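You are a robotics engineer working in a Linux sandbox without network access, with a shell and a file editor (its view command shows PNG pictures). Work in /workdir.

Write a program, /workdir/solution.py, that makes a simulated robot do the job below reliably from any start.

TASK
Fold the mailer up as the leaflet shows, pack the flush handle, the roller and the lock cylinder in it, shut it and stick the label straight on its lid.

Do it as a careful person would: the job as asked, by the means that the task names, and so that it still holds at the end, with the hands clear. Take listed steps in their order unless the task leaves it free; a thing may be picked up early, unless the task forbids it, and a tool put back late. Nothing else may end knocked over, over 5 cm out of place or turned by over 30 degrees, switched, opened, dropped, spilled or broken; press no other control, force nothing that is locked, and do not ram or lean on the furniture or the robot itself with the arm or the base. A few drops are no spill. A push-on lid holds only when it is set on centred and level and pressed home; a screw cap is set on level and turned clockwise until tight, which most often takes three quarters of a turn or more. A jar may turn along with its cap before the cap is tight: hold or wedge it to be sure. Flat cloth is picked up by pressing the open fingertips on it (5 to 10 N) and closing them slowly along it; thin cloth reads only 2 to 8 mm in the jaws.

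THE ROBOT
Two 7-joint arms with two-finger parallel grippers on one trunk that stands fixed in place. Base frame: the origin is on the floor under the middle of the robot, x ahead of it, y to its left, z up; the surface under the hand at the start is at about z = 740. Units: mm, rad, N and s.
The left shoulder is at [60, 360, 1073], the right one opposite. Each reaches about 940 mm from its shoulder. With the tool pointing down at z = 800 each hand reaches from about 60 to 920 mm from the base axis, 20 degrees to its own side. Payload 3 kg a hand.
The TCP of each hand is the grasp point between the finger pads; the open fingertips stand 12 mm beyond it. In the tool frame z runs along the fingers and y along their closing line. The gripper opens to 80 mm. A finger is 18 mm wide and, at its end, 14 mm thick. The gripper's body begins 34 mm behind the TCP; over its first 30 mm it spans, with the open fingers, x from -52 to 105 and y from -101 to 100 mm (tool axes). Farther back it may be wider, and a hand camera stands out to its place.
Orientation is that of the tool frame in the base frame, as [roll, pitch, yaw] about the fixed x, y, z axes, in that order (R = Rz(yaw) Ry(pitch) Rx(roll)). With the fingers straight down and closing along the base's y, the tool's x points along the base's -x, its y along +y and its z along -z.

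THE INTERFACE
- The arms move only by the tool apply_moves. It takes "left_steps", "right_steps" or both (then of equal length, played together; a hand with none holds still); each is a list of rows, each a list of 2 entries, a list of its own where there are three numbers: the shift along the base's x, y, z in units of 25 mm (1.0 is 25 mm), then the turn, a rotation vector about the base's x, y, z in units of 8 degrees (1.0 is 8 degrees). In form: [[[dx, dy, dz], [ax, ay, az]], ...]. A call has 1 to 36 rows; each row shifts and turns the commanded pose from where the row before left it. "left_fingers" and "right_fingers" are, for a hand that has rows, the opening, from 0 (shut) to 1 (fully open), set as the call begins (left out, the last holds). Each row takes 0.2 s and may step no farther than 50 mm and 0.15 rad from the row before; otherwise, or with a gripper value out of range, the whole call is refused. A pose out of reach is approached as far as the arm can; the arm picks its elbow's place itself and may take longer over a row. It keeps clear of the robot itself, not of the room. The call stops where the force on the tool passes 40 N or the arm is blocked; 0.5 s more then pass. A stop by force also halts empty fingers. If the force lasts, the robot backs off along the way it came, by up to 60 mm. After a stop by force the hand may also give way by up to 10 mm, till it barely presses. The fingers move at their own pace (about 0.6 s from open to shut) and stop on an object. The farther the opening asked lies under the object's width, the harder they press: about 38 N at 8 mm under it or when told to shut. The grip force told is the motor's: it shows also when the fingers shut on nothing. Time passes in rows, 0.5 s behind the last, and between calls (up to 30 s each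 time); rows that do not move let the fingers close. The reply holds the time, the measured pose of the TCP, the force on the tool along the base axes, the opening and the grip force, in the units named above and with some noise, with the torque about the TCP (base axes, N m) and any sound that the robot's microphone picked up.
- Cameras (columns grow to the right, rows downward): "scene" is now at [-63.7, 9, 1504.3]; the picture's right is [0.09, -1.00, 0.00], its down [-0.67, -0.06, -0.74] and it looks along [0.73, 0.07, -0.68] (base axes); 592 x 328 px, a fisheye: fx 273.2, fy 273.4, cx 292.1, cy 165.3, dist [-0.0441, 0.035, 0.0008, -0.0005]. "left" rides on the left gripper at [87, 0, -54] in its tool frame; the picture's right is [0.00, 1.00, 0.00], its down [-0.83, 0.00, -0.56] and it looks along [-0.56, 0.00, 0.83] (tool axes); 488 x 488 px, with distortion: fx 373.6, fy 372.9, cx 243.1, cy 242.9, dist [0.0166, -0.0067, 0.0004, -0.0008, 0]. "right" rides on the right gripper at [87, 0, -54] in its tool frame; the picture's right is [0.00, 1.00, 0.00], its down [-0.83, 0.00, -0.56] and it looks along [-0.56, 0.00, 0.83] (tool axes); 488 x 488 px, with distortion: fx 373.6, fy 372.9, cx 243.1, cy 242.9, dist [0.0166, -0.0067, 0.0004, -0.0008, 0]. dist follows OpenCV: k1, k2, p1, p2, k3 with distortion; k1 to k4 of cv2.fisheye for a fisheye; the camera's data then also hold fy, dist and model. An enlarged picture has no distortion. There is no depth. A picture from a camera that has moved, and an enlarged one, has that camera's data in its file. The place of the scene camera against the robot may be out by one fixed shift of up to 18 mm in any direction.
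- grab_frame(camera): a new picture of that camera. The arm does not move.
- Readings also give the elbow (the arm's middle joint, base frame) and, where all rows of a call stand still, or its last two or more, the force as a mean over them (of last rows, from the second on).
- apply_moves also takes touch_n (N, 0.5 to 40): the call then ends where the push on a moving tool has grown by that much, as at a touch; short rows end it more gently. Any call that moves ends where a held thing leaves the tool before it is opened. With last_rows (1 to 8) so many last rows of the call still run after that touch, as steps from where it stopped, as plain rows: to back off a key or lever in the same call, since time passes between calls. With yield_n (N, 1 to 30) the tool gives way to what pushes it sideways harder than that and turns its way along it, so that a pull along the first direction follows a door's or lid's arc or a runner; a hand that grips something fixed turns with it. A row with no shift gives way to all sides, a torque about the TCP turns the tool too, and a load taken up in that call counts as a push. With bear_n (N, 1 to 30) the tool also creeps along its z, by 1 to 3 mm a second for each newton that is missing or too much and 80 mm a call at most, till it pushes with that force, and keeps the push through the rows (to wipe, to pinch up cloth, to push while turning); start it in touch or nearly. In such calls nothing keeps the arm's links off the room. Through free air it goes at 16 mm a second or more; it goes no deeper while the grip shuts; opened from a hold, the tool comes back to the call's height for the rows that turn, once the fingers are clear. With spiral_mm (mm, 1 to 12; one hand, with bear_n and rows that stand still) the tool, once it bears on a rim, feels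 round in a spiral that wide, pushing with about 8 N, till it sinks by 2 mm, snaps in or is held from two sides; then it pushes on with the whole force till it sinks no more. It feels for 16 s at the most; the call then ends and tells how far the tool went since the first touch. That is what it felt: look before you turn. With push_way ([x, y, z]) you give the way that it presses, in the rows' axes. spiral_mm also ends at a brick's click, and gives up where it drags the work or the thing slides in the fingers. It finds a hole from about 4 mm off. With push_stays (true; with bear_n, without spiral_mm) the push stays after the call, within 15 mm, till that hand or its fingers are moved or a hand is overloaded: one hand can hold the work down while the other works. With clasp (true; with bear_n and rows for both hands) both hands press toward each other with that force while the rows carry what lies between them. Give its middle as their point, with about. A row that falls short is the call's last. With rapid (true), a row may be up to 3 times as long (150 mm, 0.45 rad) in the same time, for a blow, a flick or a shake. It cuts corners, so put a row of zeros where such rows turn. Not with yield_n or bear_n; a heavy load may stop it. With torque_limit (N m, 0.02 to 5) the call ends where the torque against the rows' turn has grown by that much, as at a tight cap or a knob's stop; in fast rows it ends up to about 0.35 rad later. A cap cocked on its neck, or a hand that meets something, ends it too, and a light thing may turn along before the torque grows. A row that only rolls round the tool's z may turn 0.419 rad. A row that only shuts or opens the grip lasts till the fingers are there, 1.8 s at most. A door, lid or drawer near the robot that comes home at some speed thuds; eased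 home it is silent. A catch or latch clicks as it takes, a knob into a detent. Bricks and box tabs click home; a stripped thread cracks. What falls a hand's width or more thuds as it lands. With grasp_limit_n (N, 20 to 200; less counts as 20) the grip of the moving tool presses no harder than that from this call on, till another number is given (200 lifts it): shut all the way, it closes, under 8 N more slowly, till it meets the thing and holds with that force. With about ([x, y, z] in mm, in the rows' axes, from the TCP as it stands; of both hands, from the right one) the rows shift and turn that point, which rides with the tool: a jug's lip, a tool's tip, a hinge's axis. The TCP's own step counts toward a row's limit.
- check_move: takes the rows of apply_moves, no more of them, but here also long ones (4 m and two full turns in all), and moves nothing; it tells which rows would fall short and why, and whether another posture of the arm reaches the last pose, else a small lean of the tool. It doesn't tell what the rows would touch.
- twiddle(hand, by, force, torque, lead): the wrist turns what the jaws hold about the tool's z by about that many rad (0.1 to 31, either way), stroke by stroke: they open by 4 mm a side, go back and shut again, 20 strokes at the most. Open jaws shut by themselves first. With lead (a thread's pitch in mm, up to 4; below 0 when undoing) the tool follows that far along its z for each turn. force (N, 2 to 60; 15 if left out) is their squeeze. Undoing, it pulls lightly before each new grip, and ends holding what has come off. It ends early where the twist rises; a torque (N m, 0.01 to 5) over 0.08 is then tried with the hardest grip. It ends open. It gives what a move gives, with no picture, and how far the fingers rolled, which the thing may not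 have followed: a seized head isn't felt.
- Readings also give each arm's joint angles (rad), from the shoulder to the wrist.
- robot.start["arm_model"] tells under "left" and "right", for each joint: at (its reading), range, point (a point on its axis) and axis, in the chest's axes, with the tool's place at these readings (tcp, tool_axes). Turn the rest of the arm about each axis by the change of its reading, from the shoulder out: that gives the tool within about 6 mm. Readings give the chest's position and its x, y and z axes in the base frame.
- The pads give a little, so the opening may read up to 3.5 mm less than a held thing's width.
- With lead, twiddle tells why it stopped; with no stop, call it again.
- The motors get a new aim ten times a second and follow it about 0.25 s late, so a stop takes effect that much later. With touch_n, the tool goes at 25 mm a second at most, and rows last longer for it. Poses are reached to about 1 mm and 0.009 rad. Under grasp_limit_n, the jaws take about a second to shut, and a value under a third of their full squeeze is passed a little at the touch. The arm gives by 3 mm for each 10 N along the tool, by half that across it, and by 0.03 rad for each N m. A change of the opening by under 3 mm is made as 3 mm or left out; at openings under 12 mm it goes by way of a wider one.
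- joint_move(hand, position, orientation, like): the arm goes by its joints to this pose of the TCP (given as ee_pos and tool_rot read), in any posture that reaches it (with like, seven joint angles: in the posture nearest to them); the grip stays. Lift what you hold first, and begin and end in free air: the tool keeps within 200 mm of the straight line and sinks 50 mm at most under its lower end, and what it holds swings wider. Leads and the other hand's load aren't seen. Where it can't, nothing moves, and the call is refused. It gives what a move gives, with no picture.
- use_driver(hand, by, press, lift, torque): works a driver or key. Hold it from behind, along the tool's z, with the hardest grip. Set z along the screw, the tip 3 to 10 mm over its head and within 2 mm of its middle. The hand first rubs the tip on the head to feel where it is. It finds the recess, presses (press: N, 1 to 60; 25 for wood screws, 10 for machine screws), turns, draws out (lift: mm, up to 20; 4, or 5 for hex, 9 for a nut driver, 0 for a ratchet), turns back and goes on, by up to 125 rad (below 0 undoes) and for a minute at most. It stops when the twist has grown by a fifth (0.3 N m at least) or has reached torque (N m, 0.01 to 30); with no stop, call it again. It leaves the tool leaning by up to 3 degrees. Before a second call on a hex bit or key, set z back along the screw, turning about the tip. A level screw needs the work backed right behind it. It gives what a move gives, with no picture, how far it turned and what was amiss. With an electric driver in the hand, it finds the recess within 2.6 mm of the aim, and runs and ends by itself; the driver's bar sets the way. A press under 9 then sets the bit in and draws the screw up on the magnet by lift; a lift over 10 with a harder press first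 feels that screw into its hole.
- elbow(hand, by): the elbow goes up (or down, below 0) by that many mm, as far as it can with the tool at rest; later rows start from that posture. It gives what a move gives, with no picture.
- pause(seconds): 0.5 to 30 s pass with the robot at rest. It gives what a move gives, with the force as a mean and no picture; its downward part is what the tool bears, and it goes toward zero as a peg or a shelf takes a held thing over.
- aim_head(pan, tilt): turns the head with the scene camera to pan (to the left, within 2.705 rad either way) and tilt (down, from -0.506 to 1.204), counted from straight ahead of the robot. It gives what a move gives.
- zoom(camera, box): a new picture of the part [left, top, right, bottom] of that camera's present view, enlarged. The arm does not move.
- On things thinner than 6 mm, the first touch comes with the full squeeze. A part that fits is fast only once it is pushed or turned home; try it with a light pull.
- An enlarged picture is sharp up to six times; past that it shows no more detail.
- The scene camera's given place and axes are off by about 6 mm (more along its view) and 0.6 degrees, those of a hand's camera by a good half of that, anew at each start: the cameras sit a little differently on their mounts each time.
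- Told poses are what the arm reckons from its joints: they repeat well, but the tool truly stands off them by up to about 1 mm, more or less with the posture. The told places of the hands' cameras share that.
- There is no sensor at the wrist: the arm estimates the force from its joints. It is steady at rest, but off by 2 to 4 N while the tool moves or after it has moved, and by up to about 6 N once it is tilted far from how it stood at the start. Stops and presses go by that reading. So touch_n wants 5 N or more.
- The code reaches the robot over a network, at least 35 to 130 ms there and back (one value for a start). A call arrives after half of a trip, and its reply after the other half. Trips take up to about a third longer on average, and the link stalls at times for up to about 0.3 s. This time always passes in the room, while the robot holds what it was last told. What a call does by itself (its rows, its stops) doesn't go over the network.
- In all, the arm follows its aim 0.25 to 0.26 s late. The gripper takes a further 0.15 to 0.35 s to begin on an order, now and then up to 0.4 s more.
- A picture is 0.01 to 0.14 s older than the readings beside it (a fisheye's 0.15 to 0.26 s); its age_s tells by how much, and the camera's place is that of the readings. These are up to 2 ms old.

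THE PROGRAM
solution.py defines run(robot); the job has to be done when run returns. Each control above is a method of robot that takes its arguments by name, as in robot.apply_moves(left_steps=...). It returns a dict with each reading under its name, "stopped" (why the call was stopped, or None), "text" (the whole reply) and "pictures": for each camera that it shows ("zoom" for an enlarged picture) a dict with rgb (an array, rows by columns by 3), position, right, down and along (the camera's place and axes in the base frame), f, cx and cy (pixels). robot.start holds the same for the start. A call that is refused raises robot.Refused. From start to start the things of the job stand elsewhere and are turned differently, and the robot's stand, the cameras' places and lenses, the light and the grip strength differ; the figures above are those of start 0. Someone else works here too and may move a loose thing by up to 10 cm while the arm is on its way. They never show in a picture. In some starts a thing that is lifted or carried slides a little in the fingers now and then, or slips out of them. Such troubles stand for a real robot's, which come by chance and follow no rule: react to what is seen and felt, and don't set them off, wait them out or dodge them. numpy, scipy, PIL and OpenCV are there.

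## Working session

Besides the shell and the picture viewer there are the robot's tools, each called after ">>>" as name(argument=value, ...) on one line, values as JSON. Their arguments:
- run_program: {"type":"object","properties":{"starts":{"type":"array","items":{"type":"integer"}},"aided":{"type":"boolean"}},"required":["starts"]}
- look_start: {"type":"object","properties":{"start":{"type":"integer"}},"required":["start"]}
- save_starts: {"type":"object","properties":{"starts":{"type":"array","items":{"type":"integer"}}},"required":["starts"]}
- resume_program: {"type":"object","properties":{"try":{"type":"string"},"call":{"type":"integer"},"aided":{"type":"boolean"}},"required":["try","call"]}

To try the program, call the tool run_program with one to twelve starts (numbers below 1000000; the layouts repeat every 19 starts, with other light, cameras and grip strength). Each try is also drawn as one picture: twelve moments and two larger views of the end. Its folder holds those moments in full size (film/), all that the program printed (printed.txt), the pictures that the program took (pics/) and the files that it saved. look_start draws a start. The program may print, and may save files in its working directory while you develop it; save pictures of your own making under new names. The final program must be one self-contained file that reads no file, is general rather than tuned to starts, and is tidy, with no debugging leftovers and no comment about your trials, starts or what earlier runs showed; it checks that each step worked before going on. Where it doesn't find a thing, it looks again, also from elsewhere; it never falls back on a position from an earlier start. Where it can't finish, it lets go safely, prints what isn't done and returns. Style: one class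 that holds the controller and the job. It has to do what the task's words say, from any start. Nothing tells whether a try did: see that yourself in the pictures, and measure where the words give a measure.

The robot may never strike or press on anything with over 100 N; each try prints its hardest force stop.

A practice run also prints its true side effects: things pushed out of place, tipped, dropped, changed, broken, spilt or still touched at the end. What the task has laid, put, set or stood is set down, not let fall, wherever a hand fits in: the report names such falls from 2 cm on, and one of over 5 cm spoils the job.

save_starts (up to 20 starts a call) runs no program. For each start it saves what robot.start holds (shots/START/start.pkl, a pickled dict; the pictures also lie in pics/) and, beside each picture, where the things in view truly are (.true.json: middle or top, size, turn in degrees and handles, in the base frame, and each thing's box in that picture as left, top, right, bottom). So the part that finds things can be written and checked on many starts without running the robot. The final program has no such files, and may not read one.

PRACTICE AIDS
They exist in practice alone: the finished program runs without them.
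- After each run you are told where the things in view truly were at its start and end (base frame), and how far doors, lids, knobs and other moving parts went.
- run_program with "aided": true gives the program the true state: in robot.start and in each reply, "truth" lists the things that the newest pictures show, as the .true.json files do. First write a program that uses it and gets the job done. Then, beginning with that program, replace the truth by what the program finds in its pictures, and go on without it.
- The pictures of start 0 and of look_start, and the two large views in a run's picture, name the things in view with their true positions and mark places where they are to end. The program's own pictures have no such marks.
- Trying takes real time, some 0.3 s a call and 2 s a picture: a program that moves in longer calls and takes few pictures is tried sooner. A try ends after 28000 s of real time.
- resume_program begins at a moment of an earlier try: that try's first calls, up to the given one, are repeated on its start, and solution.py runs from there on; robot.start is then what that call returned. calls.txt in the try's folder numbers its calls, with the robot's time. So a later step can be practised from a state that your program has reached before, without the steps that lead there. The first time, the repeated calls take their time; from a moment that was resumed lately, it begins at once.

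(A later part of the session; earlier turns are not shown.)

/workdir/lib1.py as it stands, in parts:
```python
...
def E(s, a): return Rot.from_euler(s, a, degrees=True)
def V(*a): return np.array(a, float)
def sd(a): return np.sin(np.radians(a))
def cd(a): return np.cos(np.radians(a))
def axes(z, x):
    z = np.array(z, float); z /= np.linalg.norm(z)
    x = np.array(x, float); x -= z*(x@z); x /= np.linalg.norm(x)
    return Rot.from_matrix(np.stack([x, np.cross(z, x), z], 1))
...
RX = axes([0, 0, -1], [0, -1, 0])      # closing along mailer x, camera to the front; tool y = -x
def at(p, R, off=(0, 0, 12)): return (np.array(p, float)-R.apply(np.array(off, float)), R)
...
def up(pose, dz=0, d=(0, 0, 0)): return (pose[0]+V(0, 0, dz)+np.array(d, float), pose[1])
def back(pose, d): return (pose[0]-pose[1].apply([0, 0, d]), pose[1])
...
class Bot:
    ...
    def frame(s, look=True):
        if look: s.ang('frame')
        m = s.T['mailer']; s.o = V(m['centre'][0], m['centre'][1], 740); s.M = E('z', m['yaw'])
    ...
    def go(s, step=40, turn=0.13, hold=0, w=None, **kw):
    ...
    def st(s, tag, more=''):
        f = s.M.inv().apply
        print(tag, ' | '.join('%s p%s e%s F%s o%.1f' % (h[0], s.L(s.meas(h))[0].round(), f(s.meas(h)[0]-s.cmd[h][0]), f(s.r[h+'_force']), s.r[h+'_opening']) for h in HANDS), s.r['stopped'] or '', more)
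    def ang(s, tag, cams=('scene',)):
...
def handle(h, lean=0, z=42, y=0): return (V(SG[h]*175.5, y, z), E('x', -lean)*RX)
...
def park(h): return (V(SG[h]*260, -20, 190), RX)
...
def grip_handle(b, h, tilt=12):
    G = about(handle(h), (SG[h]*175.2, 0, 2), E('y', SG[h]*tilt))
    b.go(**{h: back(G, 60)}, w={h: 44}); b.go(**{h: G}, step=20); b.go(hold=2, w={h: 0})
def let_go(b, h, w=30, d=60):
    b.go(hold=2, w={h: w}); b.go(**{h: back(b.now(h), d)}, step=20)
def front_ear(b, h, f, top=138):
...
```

```bash
cd /workdir
cat >> lib1.py <<'E'
HB = V(0, 56.5, 1.5)
def ear_pose(h, f, a, t, s_, beta, dz=0):
    s = SG[h]; u = V(0, cd(f), sd(f)); n = V(0, -sd(f), cd(f)); e = cd(a)*V(s, 0, 0)+sd(a)*n
    return (HB+V(s*104.8, 0, dz)+t*u+s_*e, axes(-(cd(beta)*u+sd(beta)*e), -sd(beta)*u+cd(beta)*e))
def raise_back(b, h='left', a=86):
    def P(f): return ear_pose(h, f, a, 27, 38, 44, -1.5*min(1, f/20))
    b.go(**{h: back(P(0), 70), OTHER[h]: park(OTHER[h])}, w={h: 36}); b.go(**{h: P(0)}, step=20); b.go(hold=2, w={h: 0}); b.st('ear')
    b.go(**{h: [P(f) for f in np.linspace(0, 58, 9)[1:]]}, hold=40); b.st('top'); b.ang('top')
    b.go(**{h: [P(f) for f in np.linspace(58, 33, 5)[1:]]})
    let_go(b, h, 30, 70)
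def hold_back(b, f0, h='left', a=86, a1=68):
    def P(f):
        k = np.clip((f-f0)/(90-f0), 0, 1)
        return ear_pose(h, f, a+(a1-a)*k, 35, 43, 10, -5*min(1, 3*k))
    b.go(**{h: back(P(f0), 60)}, w={h: 36}); b.go(**{h: P(f0)}, step=20); b.go(hold=2, w={h: 0}); b.st('ear')
    b.go(**{h: [P(f) for f in np.linspace(f0, 90, 9)[1:]]}, hold=2); b.st('top'); b.ang('top')
def start_outer(b, h, top=36):
    s = SG[h]
    def P(t): return up(handle(h), d=(s*(66*(cd(t)-1)-3*min(1, t/15)), 0, 66*sd(t)))
    b.go(**{h: back(P(0), 60)}, w={h: 44}); b.go(**{h: P(0)}, step=20); b.go(hold=2, w={h: 0})
    b.go(**{h: [P(t) for t in np.linspace(0, top, 8)[1:]]}, hold=20); b.st('outer'); b.ang('outer')
    b.go(**{h: [P(t) for t in np.linspace(top, 18, 4)[1:]]})
    let_go(b, h, 50, 60)
def roll(b, h, t0=16, y=-8):
    s = SG[h]
    def O(x, z, tilt, w): return at((s*x, y, z), E('y', s*tilt)*RX, (0, -s*w/2, 12))
    T = 38
    def A(t, w=80):
        if t < 90-T: return O(108.3+66*cd(t)+2*cd(T)-10*sd(T), 1.5+66*sd(t)-2*sd(T)-10*cd(T), T, w)
        r = 56-5*(t-52)/38
        return O(108.3+r*cd(t)+1.5*sd(t), 1.5+r*sd(t)-1.5*cd(t), T, w)
    s0 = O(182, 11, T, 80)
    b.go(**{h: back(up(s0, 10), 70)}, w={h: 80}); b.go(**{h: [back(up(s0, 5), 20), s0]}, step=15); b.st('in'); b.ang('in')
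    b.go(**{h: [A(t) for t in np.linspace(t0+2, 75, 10)]}, step=8); b.st('75'); b.ang('75')
    b.go(**{h: A(72, 52)}, w={h: 52}, hold=2)
    b.go(**{h: [A(80, 52), A(90, 52)]}, step=6); b.st('90'); b.ang('90')
    b.go(**{h: [O(109.8, 52, 15, 52), O(109.8, 40, 4, 52)]}, step=6, turn=0.08); b.st('down'); b.ang('down')
    for w, z, t in ((42, 32, 2), (32, 28, 0), (22, 26, 0), (14, 26, 0)):
        b.go(**{h: O(109.8, z, t, w)}, w={h: w}, hold=2)
    b.st('14'); b.ang('14')
    b.go(**{h: O(109.8, 26, 0, 10)}, w={h: 0}, hold=4); b.st('shut'); b.ang('shut')
E
cat > exp.py <<'E'
def main(b):
    b.frame(); b.o = V(498, -64, 740)
    let_go(b, 'left', 44); b.go(right=park('right'))
    grip_handle(b, 'right')
    front_ear(b, 'left', 74); b.go(left=park('left')); let_go(b, 'right', 44); b.frame()
    raise_back(b); b.go(left=park('left')); b.frame()
    grip_handle(b, 'left', 0); start_outer(b, 'right'); b.go(right=park('right')); let_go(b, 'left', 44); b.frame()
    hold_back(b, b.T['mailer back wall']['now'])
    roll(b, 'right')
E
cat lib1.py exp.py > solution.py; tail -1 runs/040_start10/calls.txt
```

```text
63 154.1 s grab_frame
```

>>> resume_program(try="runs/040_start10", call=63, aided=true)

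```text
start 10: the program ran to its end; ended at 270 s after 69 calls; force stops 0; side effects: sp box right inner is still touched; sp box left inner is still touched; picture: runs/041_start10/film.png
truly, at the start (base frame, mm): mailer middle [531.0, -124.0, 741.0], turned -86.0 degrees; flush handle middle [750.0, 133.0, 748.0], turned 94.0 degrees; mailer inside top [535.0, -124.0, 743.0], turned -86.0 degrees; roller middle [375.0, 151.0, 748.0], turned 123.0 degrees; lock cylinder middle [467.0, 181.0, 747.0], turned -46.0 degrees; label middle [656.0, -441.0, 815.0], turned -95.0 degrees; mailer right outer wall middle [541.0, -262.0, 741.0], turned to -0.0 degrees (shut 90.0, open 0.0); mailer right front ear middle [456.0, -259.0, 741.0], turned to -0.0 degrees (shut 90.0, open 0.0); mailer right wall top middle [543.0, -295.0, 741.0], turned to 0.0 degrees (shut 90.0, open 0.0); mailer front wall middle [446.0, -130.0, 741.0], turned to 0.0 degrees (shut 90.0, open 0.0); mailer right inner wall middle [545.0, -327.0, 741.0], turned to 0.0 degrees (shut 90.0, open 0.0); mailer right back ear middle [625.0, -248.0, 741.0], turned to 0.0 degrees (shut 90.0, open 0.0); mailer back wall middle [617.0, -118.0, 741.0], turned to -0.0 degrees (shut 90.0, open 0.0); mailer right lid wing middle [710.0, -231.0, 741.0], turned to 0.0 degrees (shut 90.0, open 0.0); mailer lid middle [701.0, -113.0, 741.0], turned to -0.0 degrees (shut 90.0, open 0.0); mailer left front ear middle [438.0, 0.0, 741.0], turned to -0.0 degrees (shut 90.0, open 0.0)
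truly, at the end (base frame, mm): mailer middle [510.0, -25.0, 746.0], turned -96.0 degrees; flush handle middle [750.0, 133.0, 748.0], turned 94.0 degrees; mailer inside top [514.0, -26.0, 747.0], turned -96.0 degrees; roller middle [372.0, 156.0, 748.0], turned 122.0 degrees; lock cylinder middle [467.0, 181.0, 747.0], turned -46.0 degrees; label middle [656.0, -441.0, 815.0], turned -95.0 degrees; mailer right inner wall middle [495.0, -179.0, 765.0], turned to 133.5 degrees (shut 90.0, open 0.0); mailer right outer wall middle [495.0, -162.0, 744.0], turned to 0.8 degrees (shut 90.0, open 0.0); mailer right wall top middle [492.0, -195.0, 744.0], turned to -0.8 degrees (shut 90.0, open 0.0); mailer left front ear middle [481.0, 87.0, 783.0], turned to 79.3 degrees (shut 90.0, open 0.0); mailer right front ear middle [459.0, -131.0, 779.0], turned to 79.6 degrees (shut 90.0, open 0.0); mailer left outer wall middle [524.0, 112.0, 749.0], turned to 0.5 degrees (shut 90.0, open 0.0); mailer left back ear middle [593.0, 73.0, 779.0], turned to 86.1 degrees (shut 90.0, open 0.0); mailer right back ear middle [572.0, -139.0, 775.0], turned to 86.3 degrees (shut 90.0, open 0.0); mailer left wall top middle [527.0, 145.0, 750.0], turned to 4.8 degrees (shut 90.0, open 0.0); mailer left inner wall middle [529.0, 150.0, 779.0], turned to 79.2 degrees (shut 90.0, open 0.0)
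truly, parts that move: mailer right outer wall turns from 90 (shut) to 0 (open) degrees: -0 at the start, -4.5 to 22.8 on the way, 0.8 at the end; mailer right front ear turns from 90 (shut) to 0 (open) degrees: -0 at the start, -0.2 to 137.8 on the way, 79.6 at the end; mailer right wall top turns from 90 (shut) to 0 (open) degrees: 0 at the start, -0.8 to 11 on the way, -0.8 at the end; mailer front wall turns from 90 (shut) to 0 (open) degrees: 0 at the start, 0 to 125.5 on the way, 73.8 at the end; mailer right inner wall turns from 90 (shut) to 0 (open) degrees: 0 at the start, 0 to 136.5 on the way, 133.5 at the end; mailer right back ear turns from 90 (shut) to 0 (open) degrees: 0 at the start, 0 to 146.2 on the way, 86.3 at the end; mailer back wall turns from 90 (shut) to 0 (open) degrees: -0 at the start, -0 to 55 on the way, 24.3 at the end; mailer right lid wing turns from 90 (shut) to 0 (open) degrees: 0 at the start, 0 to 0.4 on the way, 0.3 at the end
 F[-1.6 -1.3  4.5] o2.5 | r p[259. -20. 190.] e[-0.7  0.1 -0.3] F[-0.3 -1.  -0.4] o44.0  
  [27] top: Lbe=85 Lfe=80 Linner=74 Ltop=4 back=55 front=74 Rinner=74 @[ 1. -2.  1.] yaw+1.0 tilt0
  [32] frame: Linner=74 Rinner=74 Ltop=4 Rtop=4 Lfe=80 Rfe=80 Rbe=86 Lbe=86 front=74 @[-1.  4. 28.] yaw+0.0 tilt27
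outer l p[-178.    0.   41.] e[-2.9  0.1 -0.6] F[-6.7 -1.6  0.5] o2.5 | r p[162.   1.  81.] e[1.7 0.6 0.3] F[ 5.8  1.3 -0.3] o2.5  
  [40] outer: Linner=84 Rinner=59 Ltop=6 Rtop=6 Louter=4 Router=23 Lfe=80 Rfe=80 Lbe=86 Rbe=86 @[-5. -1. 16.] yaw+0.0 tilt10
  [47] frame: Linner=82 Lfe=79 Ltop=6 Lbe=86 Rinner=70 front=74 Rtop=6 Rfe=80 Router=8 @[-1.  5. 25.] yaw+0.0 tilt24
ear l p[-108.   42.   55.] e[-0.2  1.   0. ] F[-1.5  0.9  0.4] o0.0 | r p[260. -25. 190.] e[-1.  -0.2 -0.5] F[ 0.4 -0.6  0.6] o50.2  
top l p[-122.   17.   32.] e[-0.8 -0.   0. ] F[-1.2  0.2  1. ] o0.0 | r p[260. -25. 190.] e[-1.  -0.2 -0.5] F[-0.5  0.  -1. ] o50.2  
  [52] top: Lfe=79 Lbe=86 Linner=80 Ltop=3 back=24 front=74 Rinner=70 @[-1. -3.  5.] yaw-1.0 tilt4
in l p[-122.   17.   32.] e[-0.6 -0.   0.1] F[-0.6 -1.2  1.1] o0.0 | r p[158.  -8.  45.] e[-0.3 -0.4 -0.4] F[-1.4  0.9  0.8] o80.0  
  [55] in: Rinner=72 Rtop=6 Router=7 Lfe=79 Linner=79 Lbe=86 Ltop=4 Rfe=80 Rbe=86 @[-2. -2.  2.] yaw-2.0 tilt1
75 l p[-122.   17.   32.] e[-0.6 -0.   0.2] F[-1.6  0.2  0. ] o0.0 | r p[98. -8. 86.] e[-1.3 -0.3 -0.2] F[-0.6  2.5  1.1] o80.0  
  [57] 75: Rinner=96 Lfe=79 Rfe=80 Lbe=86 Router=9 Rtop=7 Ltop=5 Linner=83 Rbe=86 @[-39.   2.   7.] yaw-5.0 tilt6
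90 l p[-122.   17.   32.] e[-0.6 -0.   0.4] F[-1.5  0.6  1.3] o0.0 | r p[95. -8. 78.] e[-1.4 -0.3 -0.2] F[-2.6  1.2  1.6] o52.1  
  [60] 90: Rinner=110 Lfe=79 Rfe=80 Router=11 Rtop=9 Lbe=86 Rbe=86 Ltop=5 Linner=84 @[-40.   1.   8.] yaw-5.0 tilt6
down l p[-121.   17.   32.] e[-0.4 -0.1  0.4] F[-0.3 -0.5  1. ] o0.0 | r p[84. -8. 54.] e[-0.7  0.5 -0.1] F[1.4 1.7 1. ] o52.1  
  [62] down: Rinner=122 Rfe=80 Router=4 Lfe=79 Rtop=9 Lbe=86 Rbe=86 Ltop=5 Linner=84 @[-41.   0.   8.] yaw-6.0 tilt6
14 l p[-122.   16.   33.] e[-1.  -0.3  1.2] F[ 0.5 -2.4  3.3] o0.0 | r p[101.  -9.  42.] e[-1.8 -0.5  3.6] F[-0.1 -0.1 10.8] o17.7  
  [67] 14: Rinner=136 Rtop=1 Lfe=79 Rfe=80 Lbe=86 Rbe=86 Ltop=5 Linner=80 @[-38.   1.   6.] yaw-6.0 tilt4
shut l p[-122.   17.   33.] e[-1.1 -0.   1.7] F[ 0.5 -2.6  4.6] o0.0 | r p[104.  -8.  44.] e[-1.1  0.2  5.9] F[ 1.5 -3.2 15.7] o14.6  
  [69] shut: Rinner=134 Lfe=79 Rfe=80 Lbe=86 Rbe=86 Ltop=5 Linner=79 @[-38.   2.   6.] yaw-6.0 tilt3
```

```bash
cd /workdir; ls; cat lib1.py; cat exp.py
```

```text
dev.py
exp.py
lib0.py
lib1.py
mont.py
pics
runs
shots
solution.py
start0
v
import numpy as np, cv2
from scipy.spatial.transform import Rotation as Rot
np.set_printoptions(precision=1, suppress=True, linewidth=200)
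def E(s, a): return Rot.from_euler(s, a, degrees=True)
def V(*a): return np.array(a, float)
def sd(a): return np.sin(np.radians(a))
def cd(a): return np.cos(np.radians(a))
def axes(z, x):
    z = np.array(z, float); z /= np.linalg.norm(z)
    x = np.array(x, float); x -= z*(x@z); x /= np.linalg.norm(x)
    return Rot.from_matrix(np.stack([x, np.cross(z, x), z], 1))
HANDS = ('left', 'right'); SG = {'left': -1, 'right': 1}; OTHER = {'left': 'right', 'right': 'left'}
RX = axes([0, 0, -1], [0, -1, 0])      # closing along mailer x, camera to the front; tool y = -x
def at(p, R, off=(0, 0, 12)): return (np.array(p, float)-R.apply(np.array(off, float)), R)
def about(pose, c, R): return (np.array(c, float)+R.apply(pose[0]-np.array(c, float)), R*pose[1])
def up(pose, dz=0, d=(0, 0, 0)): return (pose[0]+V(0, 0, dz)+np.array(d, float), pose[1])
def back(pose, d): return (pose[0]-pose[1].apply([0, 0, d]), pose[1])
class Abort(Exception): pass
def run(robot):
    b = Bot(robot)
    try: main(b)
    except Abort: print('ABORT'); b.ang('end')
class Bot:
    strict = True
    def __init__(s, robot):
        s.robot = robot; s.r = robot.start; s.n = 0
        s.cmd = {h: s.meas(h) for h in HANDS}; s.T = {}; s.upd(s.r)
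    def meas(s, h): return np.array(s.r[h+'_ee_pos']), Rot.from_euler('xyz', s.r[h+'_tool_rot'])
    def upd(s, r):
        for t in r.get('truth') or []: s.T[t['name']] = t
    def frame(s, look=True):
        if look: s.ang('frame')
        m = s.T['mailer']; s.o = V(m['centre'][0], m['centre'][1], 740); s.M = E('z', m['yaw'])
    def W(s, p): return s.o+s.M.apply(p[0]), s.M*p[1]
    def L(s, p): return s.M.inv().apply(p[0]-s.o), s.M.inv()*p[1]
    def now(s, h): return s.L(s.cmd[h])
    def go(s, step=40, turn=0.13, hold=0, w=None, **kw):
        paths = {h: kw.pop(h) for h in HANDS if h in kw}
        paths = {h: [s.W(p) for p in ([q] if isinstance(q, tuple) else q)] for h, q in paths.items()}
        for h in HANDS:
            if h not in paths: paths[h] = [s.cmd[h]]
        n = max(len(q) for q in paths.values())
        for q in paths.values(): q += [q[-1]]*(n-len(q))
        cur = dict(s.cmd); poses = {h: [] for h in paths}
        for i in range(n):
            k = 1
            for h, q in paths.items():
                k = max(k, int(np.ceil(np.linalg.norm(q[i][0]-cur[h][0])/step)), int(np.ceil((q[i][1]*cur[h][1].inv()).magnitude()/turn)))
            for h, q in paths.items():
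                rv = (q[i][1]*cur[h][1].inv()).as_rotvec()
                for j in range(1, k+1): poses[h].append((cur[h][0]+(q[i][0]-cur[h][0])*j/k, Rot.from_rotvec(rv*j/k)*cur[h][1]))
                cur[h] = q[i]
        for h in poses: poses[h] += [poses[h][-1]]*hold
        for a in range(0, len(poses[h]), 36):
            args = dict(kw)
            for h in poses:
                rows = []; c = s.cmd[h]
                for p in poses[h][a:a+36]:
                    rows.append([((p[0]-c[0])/25).tolist(), (np.degrees((p[1]*c[1].inv()).as_rotvec())/8).tolist()]); c = p
                args[h+'_steps'] = rows; s.cmd[h] = c
                if w and h in w and a == 0: args[h+'_fingers'] = w[h]/80
            s.r = r = s.robot.apply_moves(**args); s.n += 1
            extra = [l for l in r['text'].split('\n') if 'reach' in l or 'sound' in l or 'click' in l or 'heard' in l]
            err = max(np.linalg.norm(s.meas(h)[0]-s.cmd[h][0]) for h in HANDS)
            short = any('reach' in l for l in extra) or err > 12
            if extra or r['stopped'] or short: s.st('call %d' % s.n, ' '.join(extra)[:400])
            if r['stopped'] or short:
                s.cmd = {h: s.meas(h) for h in HANDS}
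                if s.strict: raise Abort()
                return False
        return True
    def st(s, tag, more=''):
        f = s.M.inv().apply
        print(tag, ' | '.join('%s p%s e%s F%s o%.1f' % (h[0], s.L(s.meas(h))[0].round(), f(s.meas(h)[0]-s.cmd[h][0]), f(s.r[h+'_force']), s.r[h+'_opening']) for h in HANDS), s.r['stopped'] or '', more)
    def ang(s, tag, cams=('scene',)):
        T = {}
        for c in cams:
            r = s.robot.grab_frame(camera=c); s.upd(r); s.n += 1
            T.update({t['name']: t for t in r['truth']})
        def short(n): return n[7:].replace('left ', 'L').replace('right ', 'R').replace('wall top', 'top').replace(' wall', '').replace('lid wing', 'wing').replace(' flap', '').replace('front ear', 'fe').replace('back ear', 'be')
        out = ' '.join('%s=%d' % (short(n), round(t['now'])) for n, t in T.items() if 'now' in t and n.startswith('mailer') and abs(t['now']) >= 1)
        m = T.get('mailer'); loc = ''
        if m and hasattr(s, 'o'): loc = '@%s yaw%+.1f tilt%s' % (s.M.inv().apply(V(*m['centre'])-s.o), (m['yaw']-s.M.as_euler('zyx', degrees=True)[0]+180) % 360-180, m['tilt'])
        print('  [%d] %s: %s %s' % (s.n, tag, out, loc))
def both(f, pts): return {h: [f(h, *p) for p in pts] for h in HANDS}
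def squeeze(b, xh, L, y, top, w=20, tilt=0, lean=0, dbg=False):
    """fold two opposite flaps"""
    def P(h, x, z, t=0):
        s = SG[h]; R = E('y', s*tilt*np.clip((t-45)/45, 0, 1))*E('x', -lean)*RX
        return at([s*x, y, z+4], R, (-5*np.sign(lean), s*(w/2+14), 8))
    b.go(**both(P, [(xh+L+8, 130)]), w={h: w for h in HANDS})
    b.go(**both(P, [(xh+L+8, 12)]))
    b.go(**both(P, [(xh+L+7, 0.7), (xh+L-4.2, 0.7)]), step=3, hold=1)
    if dbg: b.st('squeeze')
    b.go(**both(P, [(xh+L-4.7, 10), (xh+L-7, 19)]), step=2.5)
    if dbg: b.ang('20')
    def arc(t):
        if t <= 90: return (xh+L*cd(t)+1.5*sd(t)-1, 1.5+L*sd(t)-6-6*max(0, t-60)/30, t)
        return (xh+(L-12)*cd(t)+1.5*sd(t), 1.5+(L-12)*sd(t)-1.5*cd(t), t)
    b.go(**both(P, [arc(t) for t in range(35, 91, 5)]), step=6)
    if dbg: b.ang('90')
    ts = list(np.linspace(90, top, 8))
    b.go(**both(P, [arc(t) for t in ts[1:]]), step=8, hold=50)
    if dbg: b.ang('top')
    b.go(**both(P, [arc(t) for t in np.linspace(top, 100, 5)[1:]]+[(arc(100)[0]+6, 75, 90), (xh+20, 120, 90)]), step=12)
def handle(h, lean=0, z=42, y=0): return (V(SG[h]*175.5, y, z), E('x', -lean)*RX)
def rock(b, deg=62, to=None):
    G = {h: handle(h, 38, 42, 25) for h in HANDS}
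    b.go(**{h: back(G[h], 45) for h in HANDS}, w={h: 36 for h in HANDS})
    b.go(**G, step=20)
    b.go(hold=2, w={h: 0 for h in HANDS})
    if to:
        b.go(**{h: up(G[h], 4) for h in HANDS})
        b.o = V(to[0], to[1], 740); b.M = E('z', to[2])
        b.go(**{h: up(G[h], 4) for h in HANDS}, step=20, turn=0.05); b.go(**G)
    def P(h, a): return up(about(G[h], (0, -56.5, 1.5), E('x', a)), -0.5*min(1, a/20))
    ts = np.linspace(0, deg, 10)
    b.go(**both(P, [(a,) for a in ts[1:]]), hold=50); b.st('rock'); b.ang('rock')
    b.go(**both(P, [(a,) for a in ts[-2::-1]]), hold=1)
    b.go(hold=2, w={h: 30 for h in HANDS})
    b.go(**{h: up(G[h], 70) for h in HANDS}, step=20)
HF = V(0, -56.5, 1.5)
def park(h): return (V(SG[h]*260, -20, 190), RX)
def front_wall(b, h='right', top=126, cam=1, d=18):
    s = SG[h]
    def P(f, out=0, dz=0):
        u = V(0, -cd(f), sd(f))
        return at(HF+V(s*35, 0, dz)+(58.5-d+out)*u, axes(-u, (s*cam, 0, 0)))
    b.go(**{h: P(55, 50, 20), OTHER[h]: park(OTHER[h])}, w={h: 36})
    b.go(**{h: [P(55, 30), P(55, 0)]}, step=12)
    b.go(hold=4, w={h: 0}); b.st('hook'); b.ang('hook')
    b.go(**{h: [P(f) for f in np.linspace(58, top, 12)[1:]]}, hold=120); b.st('top'); b.ang('top', (OTHER[h],))
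    b.go(**{h: [P(f) for f in np.linspace(top, 76, 8)[1:]]}, hold=1)
    b.go(hold=2, w={h: 30})
    b.go(**{h: P(76, 70)}, step=20)
def grip_handle(b, h, tilt=12):
    G = about(handle(h), (SG[h]*175.2, 0, 2), E('y', SG[h]*tilt))
    b.go(**{h: back(G, 60)}, w={h: 44}); b.go(**{h: G}, step=20); b.go(hold=2, w={h: 0})
def let_go(b, h, w=30, d=60):
    b.go(hold=2, w={h: w}); b.go(**{h: back(b.now(h), d)}, step=20)
def front_ear(b, h, f, top=138):
    s = SG[h]; u = V(0, -cd(f), sd(f)); n = V(0, sd(f), cd(f))
    def P(a, out=0):
        e = cd(a)*V(s, 0, 0)+sd(a)*n
        return at(HF+V(s*104.8, 0, 0)+39*e+(27+out)*u, axes(-u, -e))
    b.go(**{h: P(0, 75)}, w={h: 36}); b.go(**{h: P(0)}, step=20); b.go(hold=2, w={h: 0}); b.st('ear')
    b.go(**{h: [P(a) for a in np.linspace(0, top, 20)[1:]]}, hold=60); b.st('top'); b.ang('top')
    b.go(**{h: [P(a) for a in np.linspace(top, 80, 9)[1:]]})
    let_go(b, h, 24, 70)
HB = V(0, 56.5, 1.5)
def ear_pose(h, f, a, t, s_, beta, dz=0):
    s = SG[h]; u = V(0, cd(f), sd(f)); n = V(0, -sd(f), cd(f)); e = cd(a)*V(s, 0, 0)+sd(a)*n
    return (HB+V(s*104.8, 0, dz)+t*u+s_*e, axes(-(cd(beta)*u+sd(beta)*e), -sd(beta)*u+cd(beta)*e))
def raise_back(b, h='left', a=86):
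    def P(f): return ear_pose(h, f, a, 27, 38, 44, -1.5*min(1, f/20))
    b.go(**{h: back(P(0), 70), OTHER[h]: park(OTHER[h])}, w={h: 36}); b.go(**{h: P(0)}, step=20); b.go(hold=2, w={h: 0}); b.st('ear')
    b.go(**{h: [P(f) for f in np.linspace(0, 58, 9)[1:]]}, hold=40); b.st('top'); b.ang('top')
    b.go(**{h: [P(f) for f in np.linspace(58, 33, 5)[1:]]})
    let_go(b, h, 30, 70)
def hold_back(b, f0, h='left', a=86, a1=68):
    def P(f):
        k = np.clip((f-f0)/(90-f0), 0, 1)
        return ear_pose(h, f, a+(a1-a)*k, 35, 43, 10, -5*min(1, 3*k))
    b.go(**{h: back(P(f0), 60)}, w={h: 36}); b.go(**{h: P(f0)}, step=20); b.go(hold=2, w={h: 0}); b.st('ear')
    b.go(**{h: [P(f) for f in np.linspace(f0, 90, 9)[1:]]}, hold=2); b.st('top'); b.ang('top')
def start_outer(b, h, top=36):
    s = SG[h]
    def P(t): return up(handle(h), d=(s*(66*(cd(t)-1)-3*min(1, t/15)), 0, 66*sd(t)))
    b.go(**{h: back(P(0), 60)}, w={h: 44}); b.go(**{h: P(0)}, step=20); b.go(hold=2, w={h: 0})
    b.go(**{h: [P(t) for t in np.linspace(0, top, 8)[1:]]}, hold=20); b.st('outer'); b.ang('outer')
    b.go(**{h: [P(t) for t in np.linspace(top, 18, 4)[1:]]})
    let_go(b, h, 50, 60)
def roll(b, h, t0=16, y=-8):
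    s = SG[h]
    def O(x, z, tilt, w): return at((s*x, y, z), E('y', s*tilt)*RX, (0, -s*w/2, 12))
    T = 38
    def A(t, w=80):
        if t < 90-T: return O(108.3+66*cd(t)+2*cd(T)-10*sd(T), 1.5+66*sd(t)-2*sd(T)-10*cd(T), T, w)
        r = 56-5*(t-52)/38
        return O(108.3+r*cd(t)+1.5*sd(t), 1.5+r*sd(t)-1.5*cd(t), T, w)
    s0 = O(182, 11, T, 80)
    b.go(**{h: back(up(s0, 10), 70)}, w={h: 80}); b.go(**{h: [back(up(s0, 5), 20), s0]}, step=15); b.st('in'); b.ang('in')
    b.go(**{h: [A(t) for t in np.linspace(t0+2, 75, 10)]}, step=8); b.st('75'); b.ang('75')
    b.go(**{h: A(72, 52)}, w={h: 52}, hold=2)
    b.go(**{h: [A(80, 52), A(90, 52)]}, step=6); b.st('90'); b.ang('90')
    b.go(**{h: [O(109.8, 52, 15, 52), O(109.8, 40, 4, 52)]}, step=6, turn=0.08); b.st('down'); b.ang('down')
    for w, z, t in ((42, 32, 2), (32, 28, 0), (22, 26, 0), (14, 26, 0)):
        b.go(**{h: O(109.8, z, t, w)}, w={h: w}, hold=2)
    b.st('14'); b.ang('14')
    b.go(**{h: O(109.8, 26, 0, 10)}, w={h: 0}, hold=4); b.st('shut'); b.ang('shut')
def main(b):
    b.frame(); b.o = V(498, -64, 740)
    let_go(b, 'left', 44); b.go(right=park('right'))
    grip_handle(b, 'right')
    front_ear(b, 'left', 74); b.go(left=park('left')); let_go(b, 'right', 44); b.frame()
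    raise_back(b); b.go(left=park('left')); b.frame()
    grip_handle(b, 'left', 0); start_outer(b, 'right'); b.go(right=park('right')); let_go(b, 'left', 44); b.frame()
    hold_back(b, b.T['mailer back wall']['now'])
    roll(b, 'right')
```

```bash
cd /workdir; cat runs/041_start10/calls.txt | cut -c1-160 | tail -70; ls runs/041_start10 runs/041_start10/film start0 start0/pics
```

```text
63 154.1 s grab_frame
64 154.2 s grab_frame
65 156.0 s apply_moves
66 157.4 s apply_moves
67 159.0 s apply_moves
68 160.2 s apply_moves
69 161.4 s apply_moves
70 163.1 s apply_moves
71 166.3 s apply_moves
72 167.7 s apply_moves
73 169.3 s apply_moves
74 177.1 s apply_moves
75 184.9 s apply_moves
76 186.8 s apply_moves
77 186.9 s grab_frame
78 189.1 s apply_moves
79 190.7 s apply_moves
80 192.1 s apply_moves
81 193.7 s apply_moves
82 195.2 s apply_moves
83 196.6 s apply_moves
84 196.7 s grab_frame
85 199.1 s apply_moves
86 200.6 s apply_moves
87 202.2 s apply_moves
88 210.0 s apply_moves
89 213.0 s apply_moves
90 213.0 s grab_frame
91 214.4 s apply_moves
92 215.8 s apply_moves
93 217.2 s apply_moves
94 218.9 s apply_moves
95 219.0 s grab_frame
96 220.4 s apply_moves
97 221.6 s apply_moves
98 223.6 s apply_moves
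99 224.9 s apply_moves
100 226.1 s apply_moves
101 227.9 s apply_moves
102 233.9 s apply_moves
103 234.0 s grab_frame
104 235.2 s apply_moves
105 236.9 s apply_moves
106 238.1 s apply_moves
107 239.3 s apply_moves
108 240.9 s apply_moves
109 242.2 s apply_moves
110 242.3 s grab_frame
111 243.7 s apply_moves
112 245.1 s apply_moves
113 246.7 s apply_moves
114 249.3 s apply_moves
115 249.3 s grab_frame
116 251.1 s apply_moves
117 252.9 s apply_moves
118 253.0 s grab_frame
119 255.8 s apply_moves
120 255.8 s grab_frame
121 257.0 s apply_moves
122 258.4 s apply_moves
123 258.5 s grab_frame
124 263.4 s apply_moves
125 263.4 s grab_frame
126 264.6 s apply_moves
127 265.8 s apply_moves
128 267.0 s apply_moves
129 268.2 s apply_moves
130 268.2 s grab_frame
131 270.4 s apply_moves
132 270.4 s grab_frame
runs/041_start10:
calls.txt
film
film.png
pics
printed.txt
solution.py

runs/041_start10/film:
00_18s.png
01_42s.png
02_68s.png
03_91s.png
04_123s.png
05_147s.png
06_177s.png
07_197s.png
08_234s.png
09_249s.png
10_263s.png
11_270s.png

start0:
pics

start0/pics:
000_left.json
000_left.png
000_right.json
000_right.png
000_scene.json
000_scene.png
```

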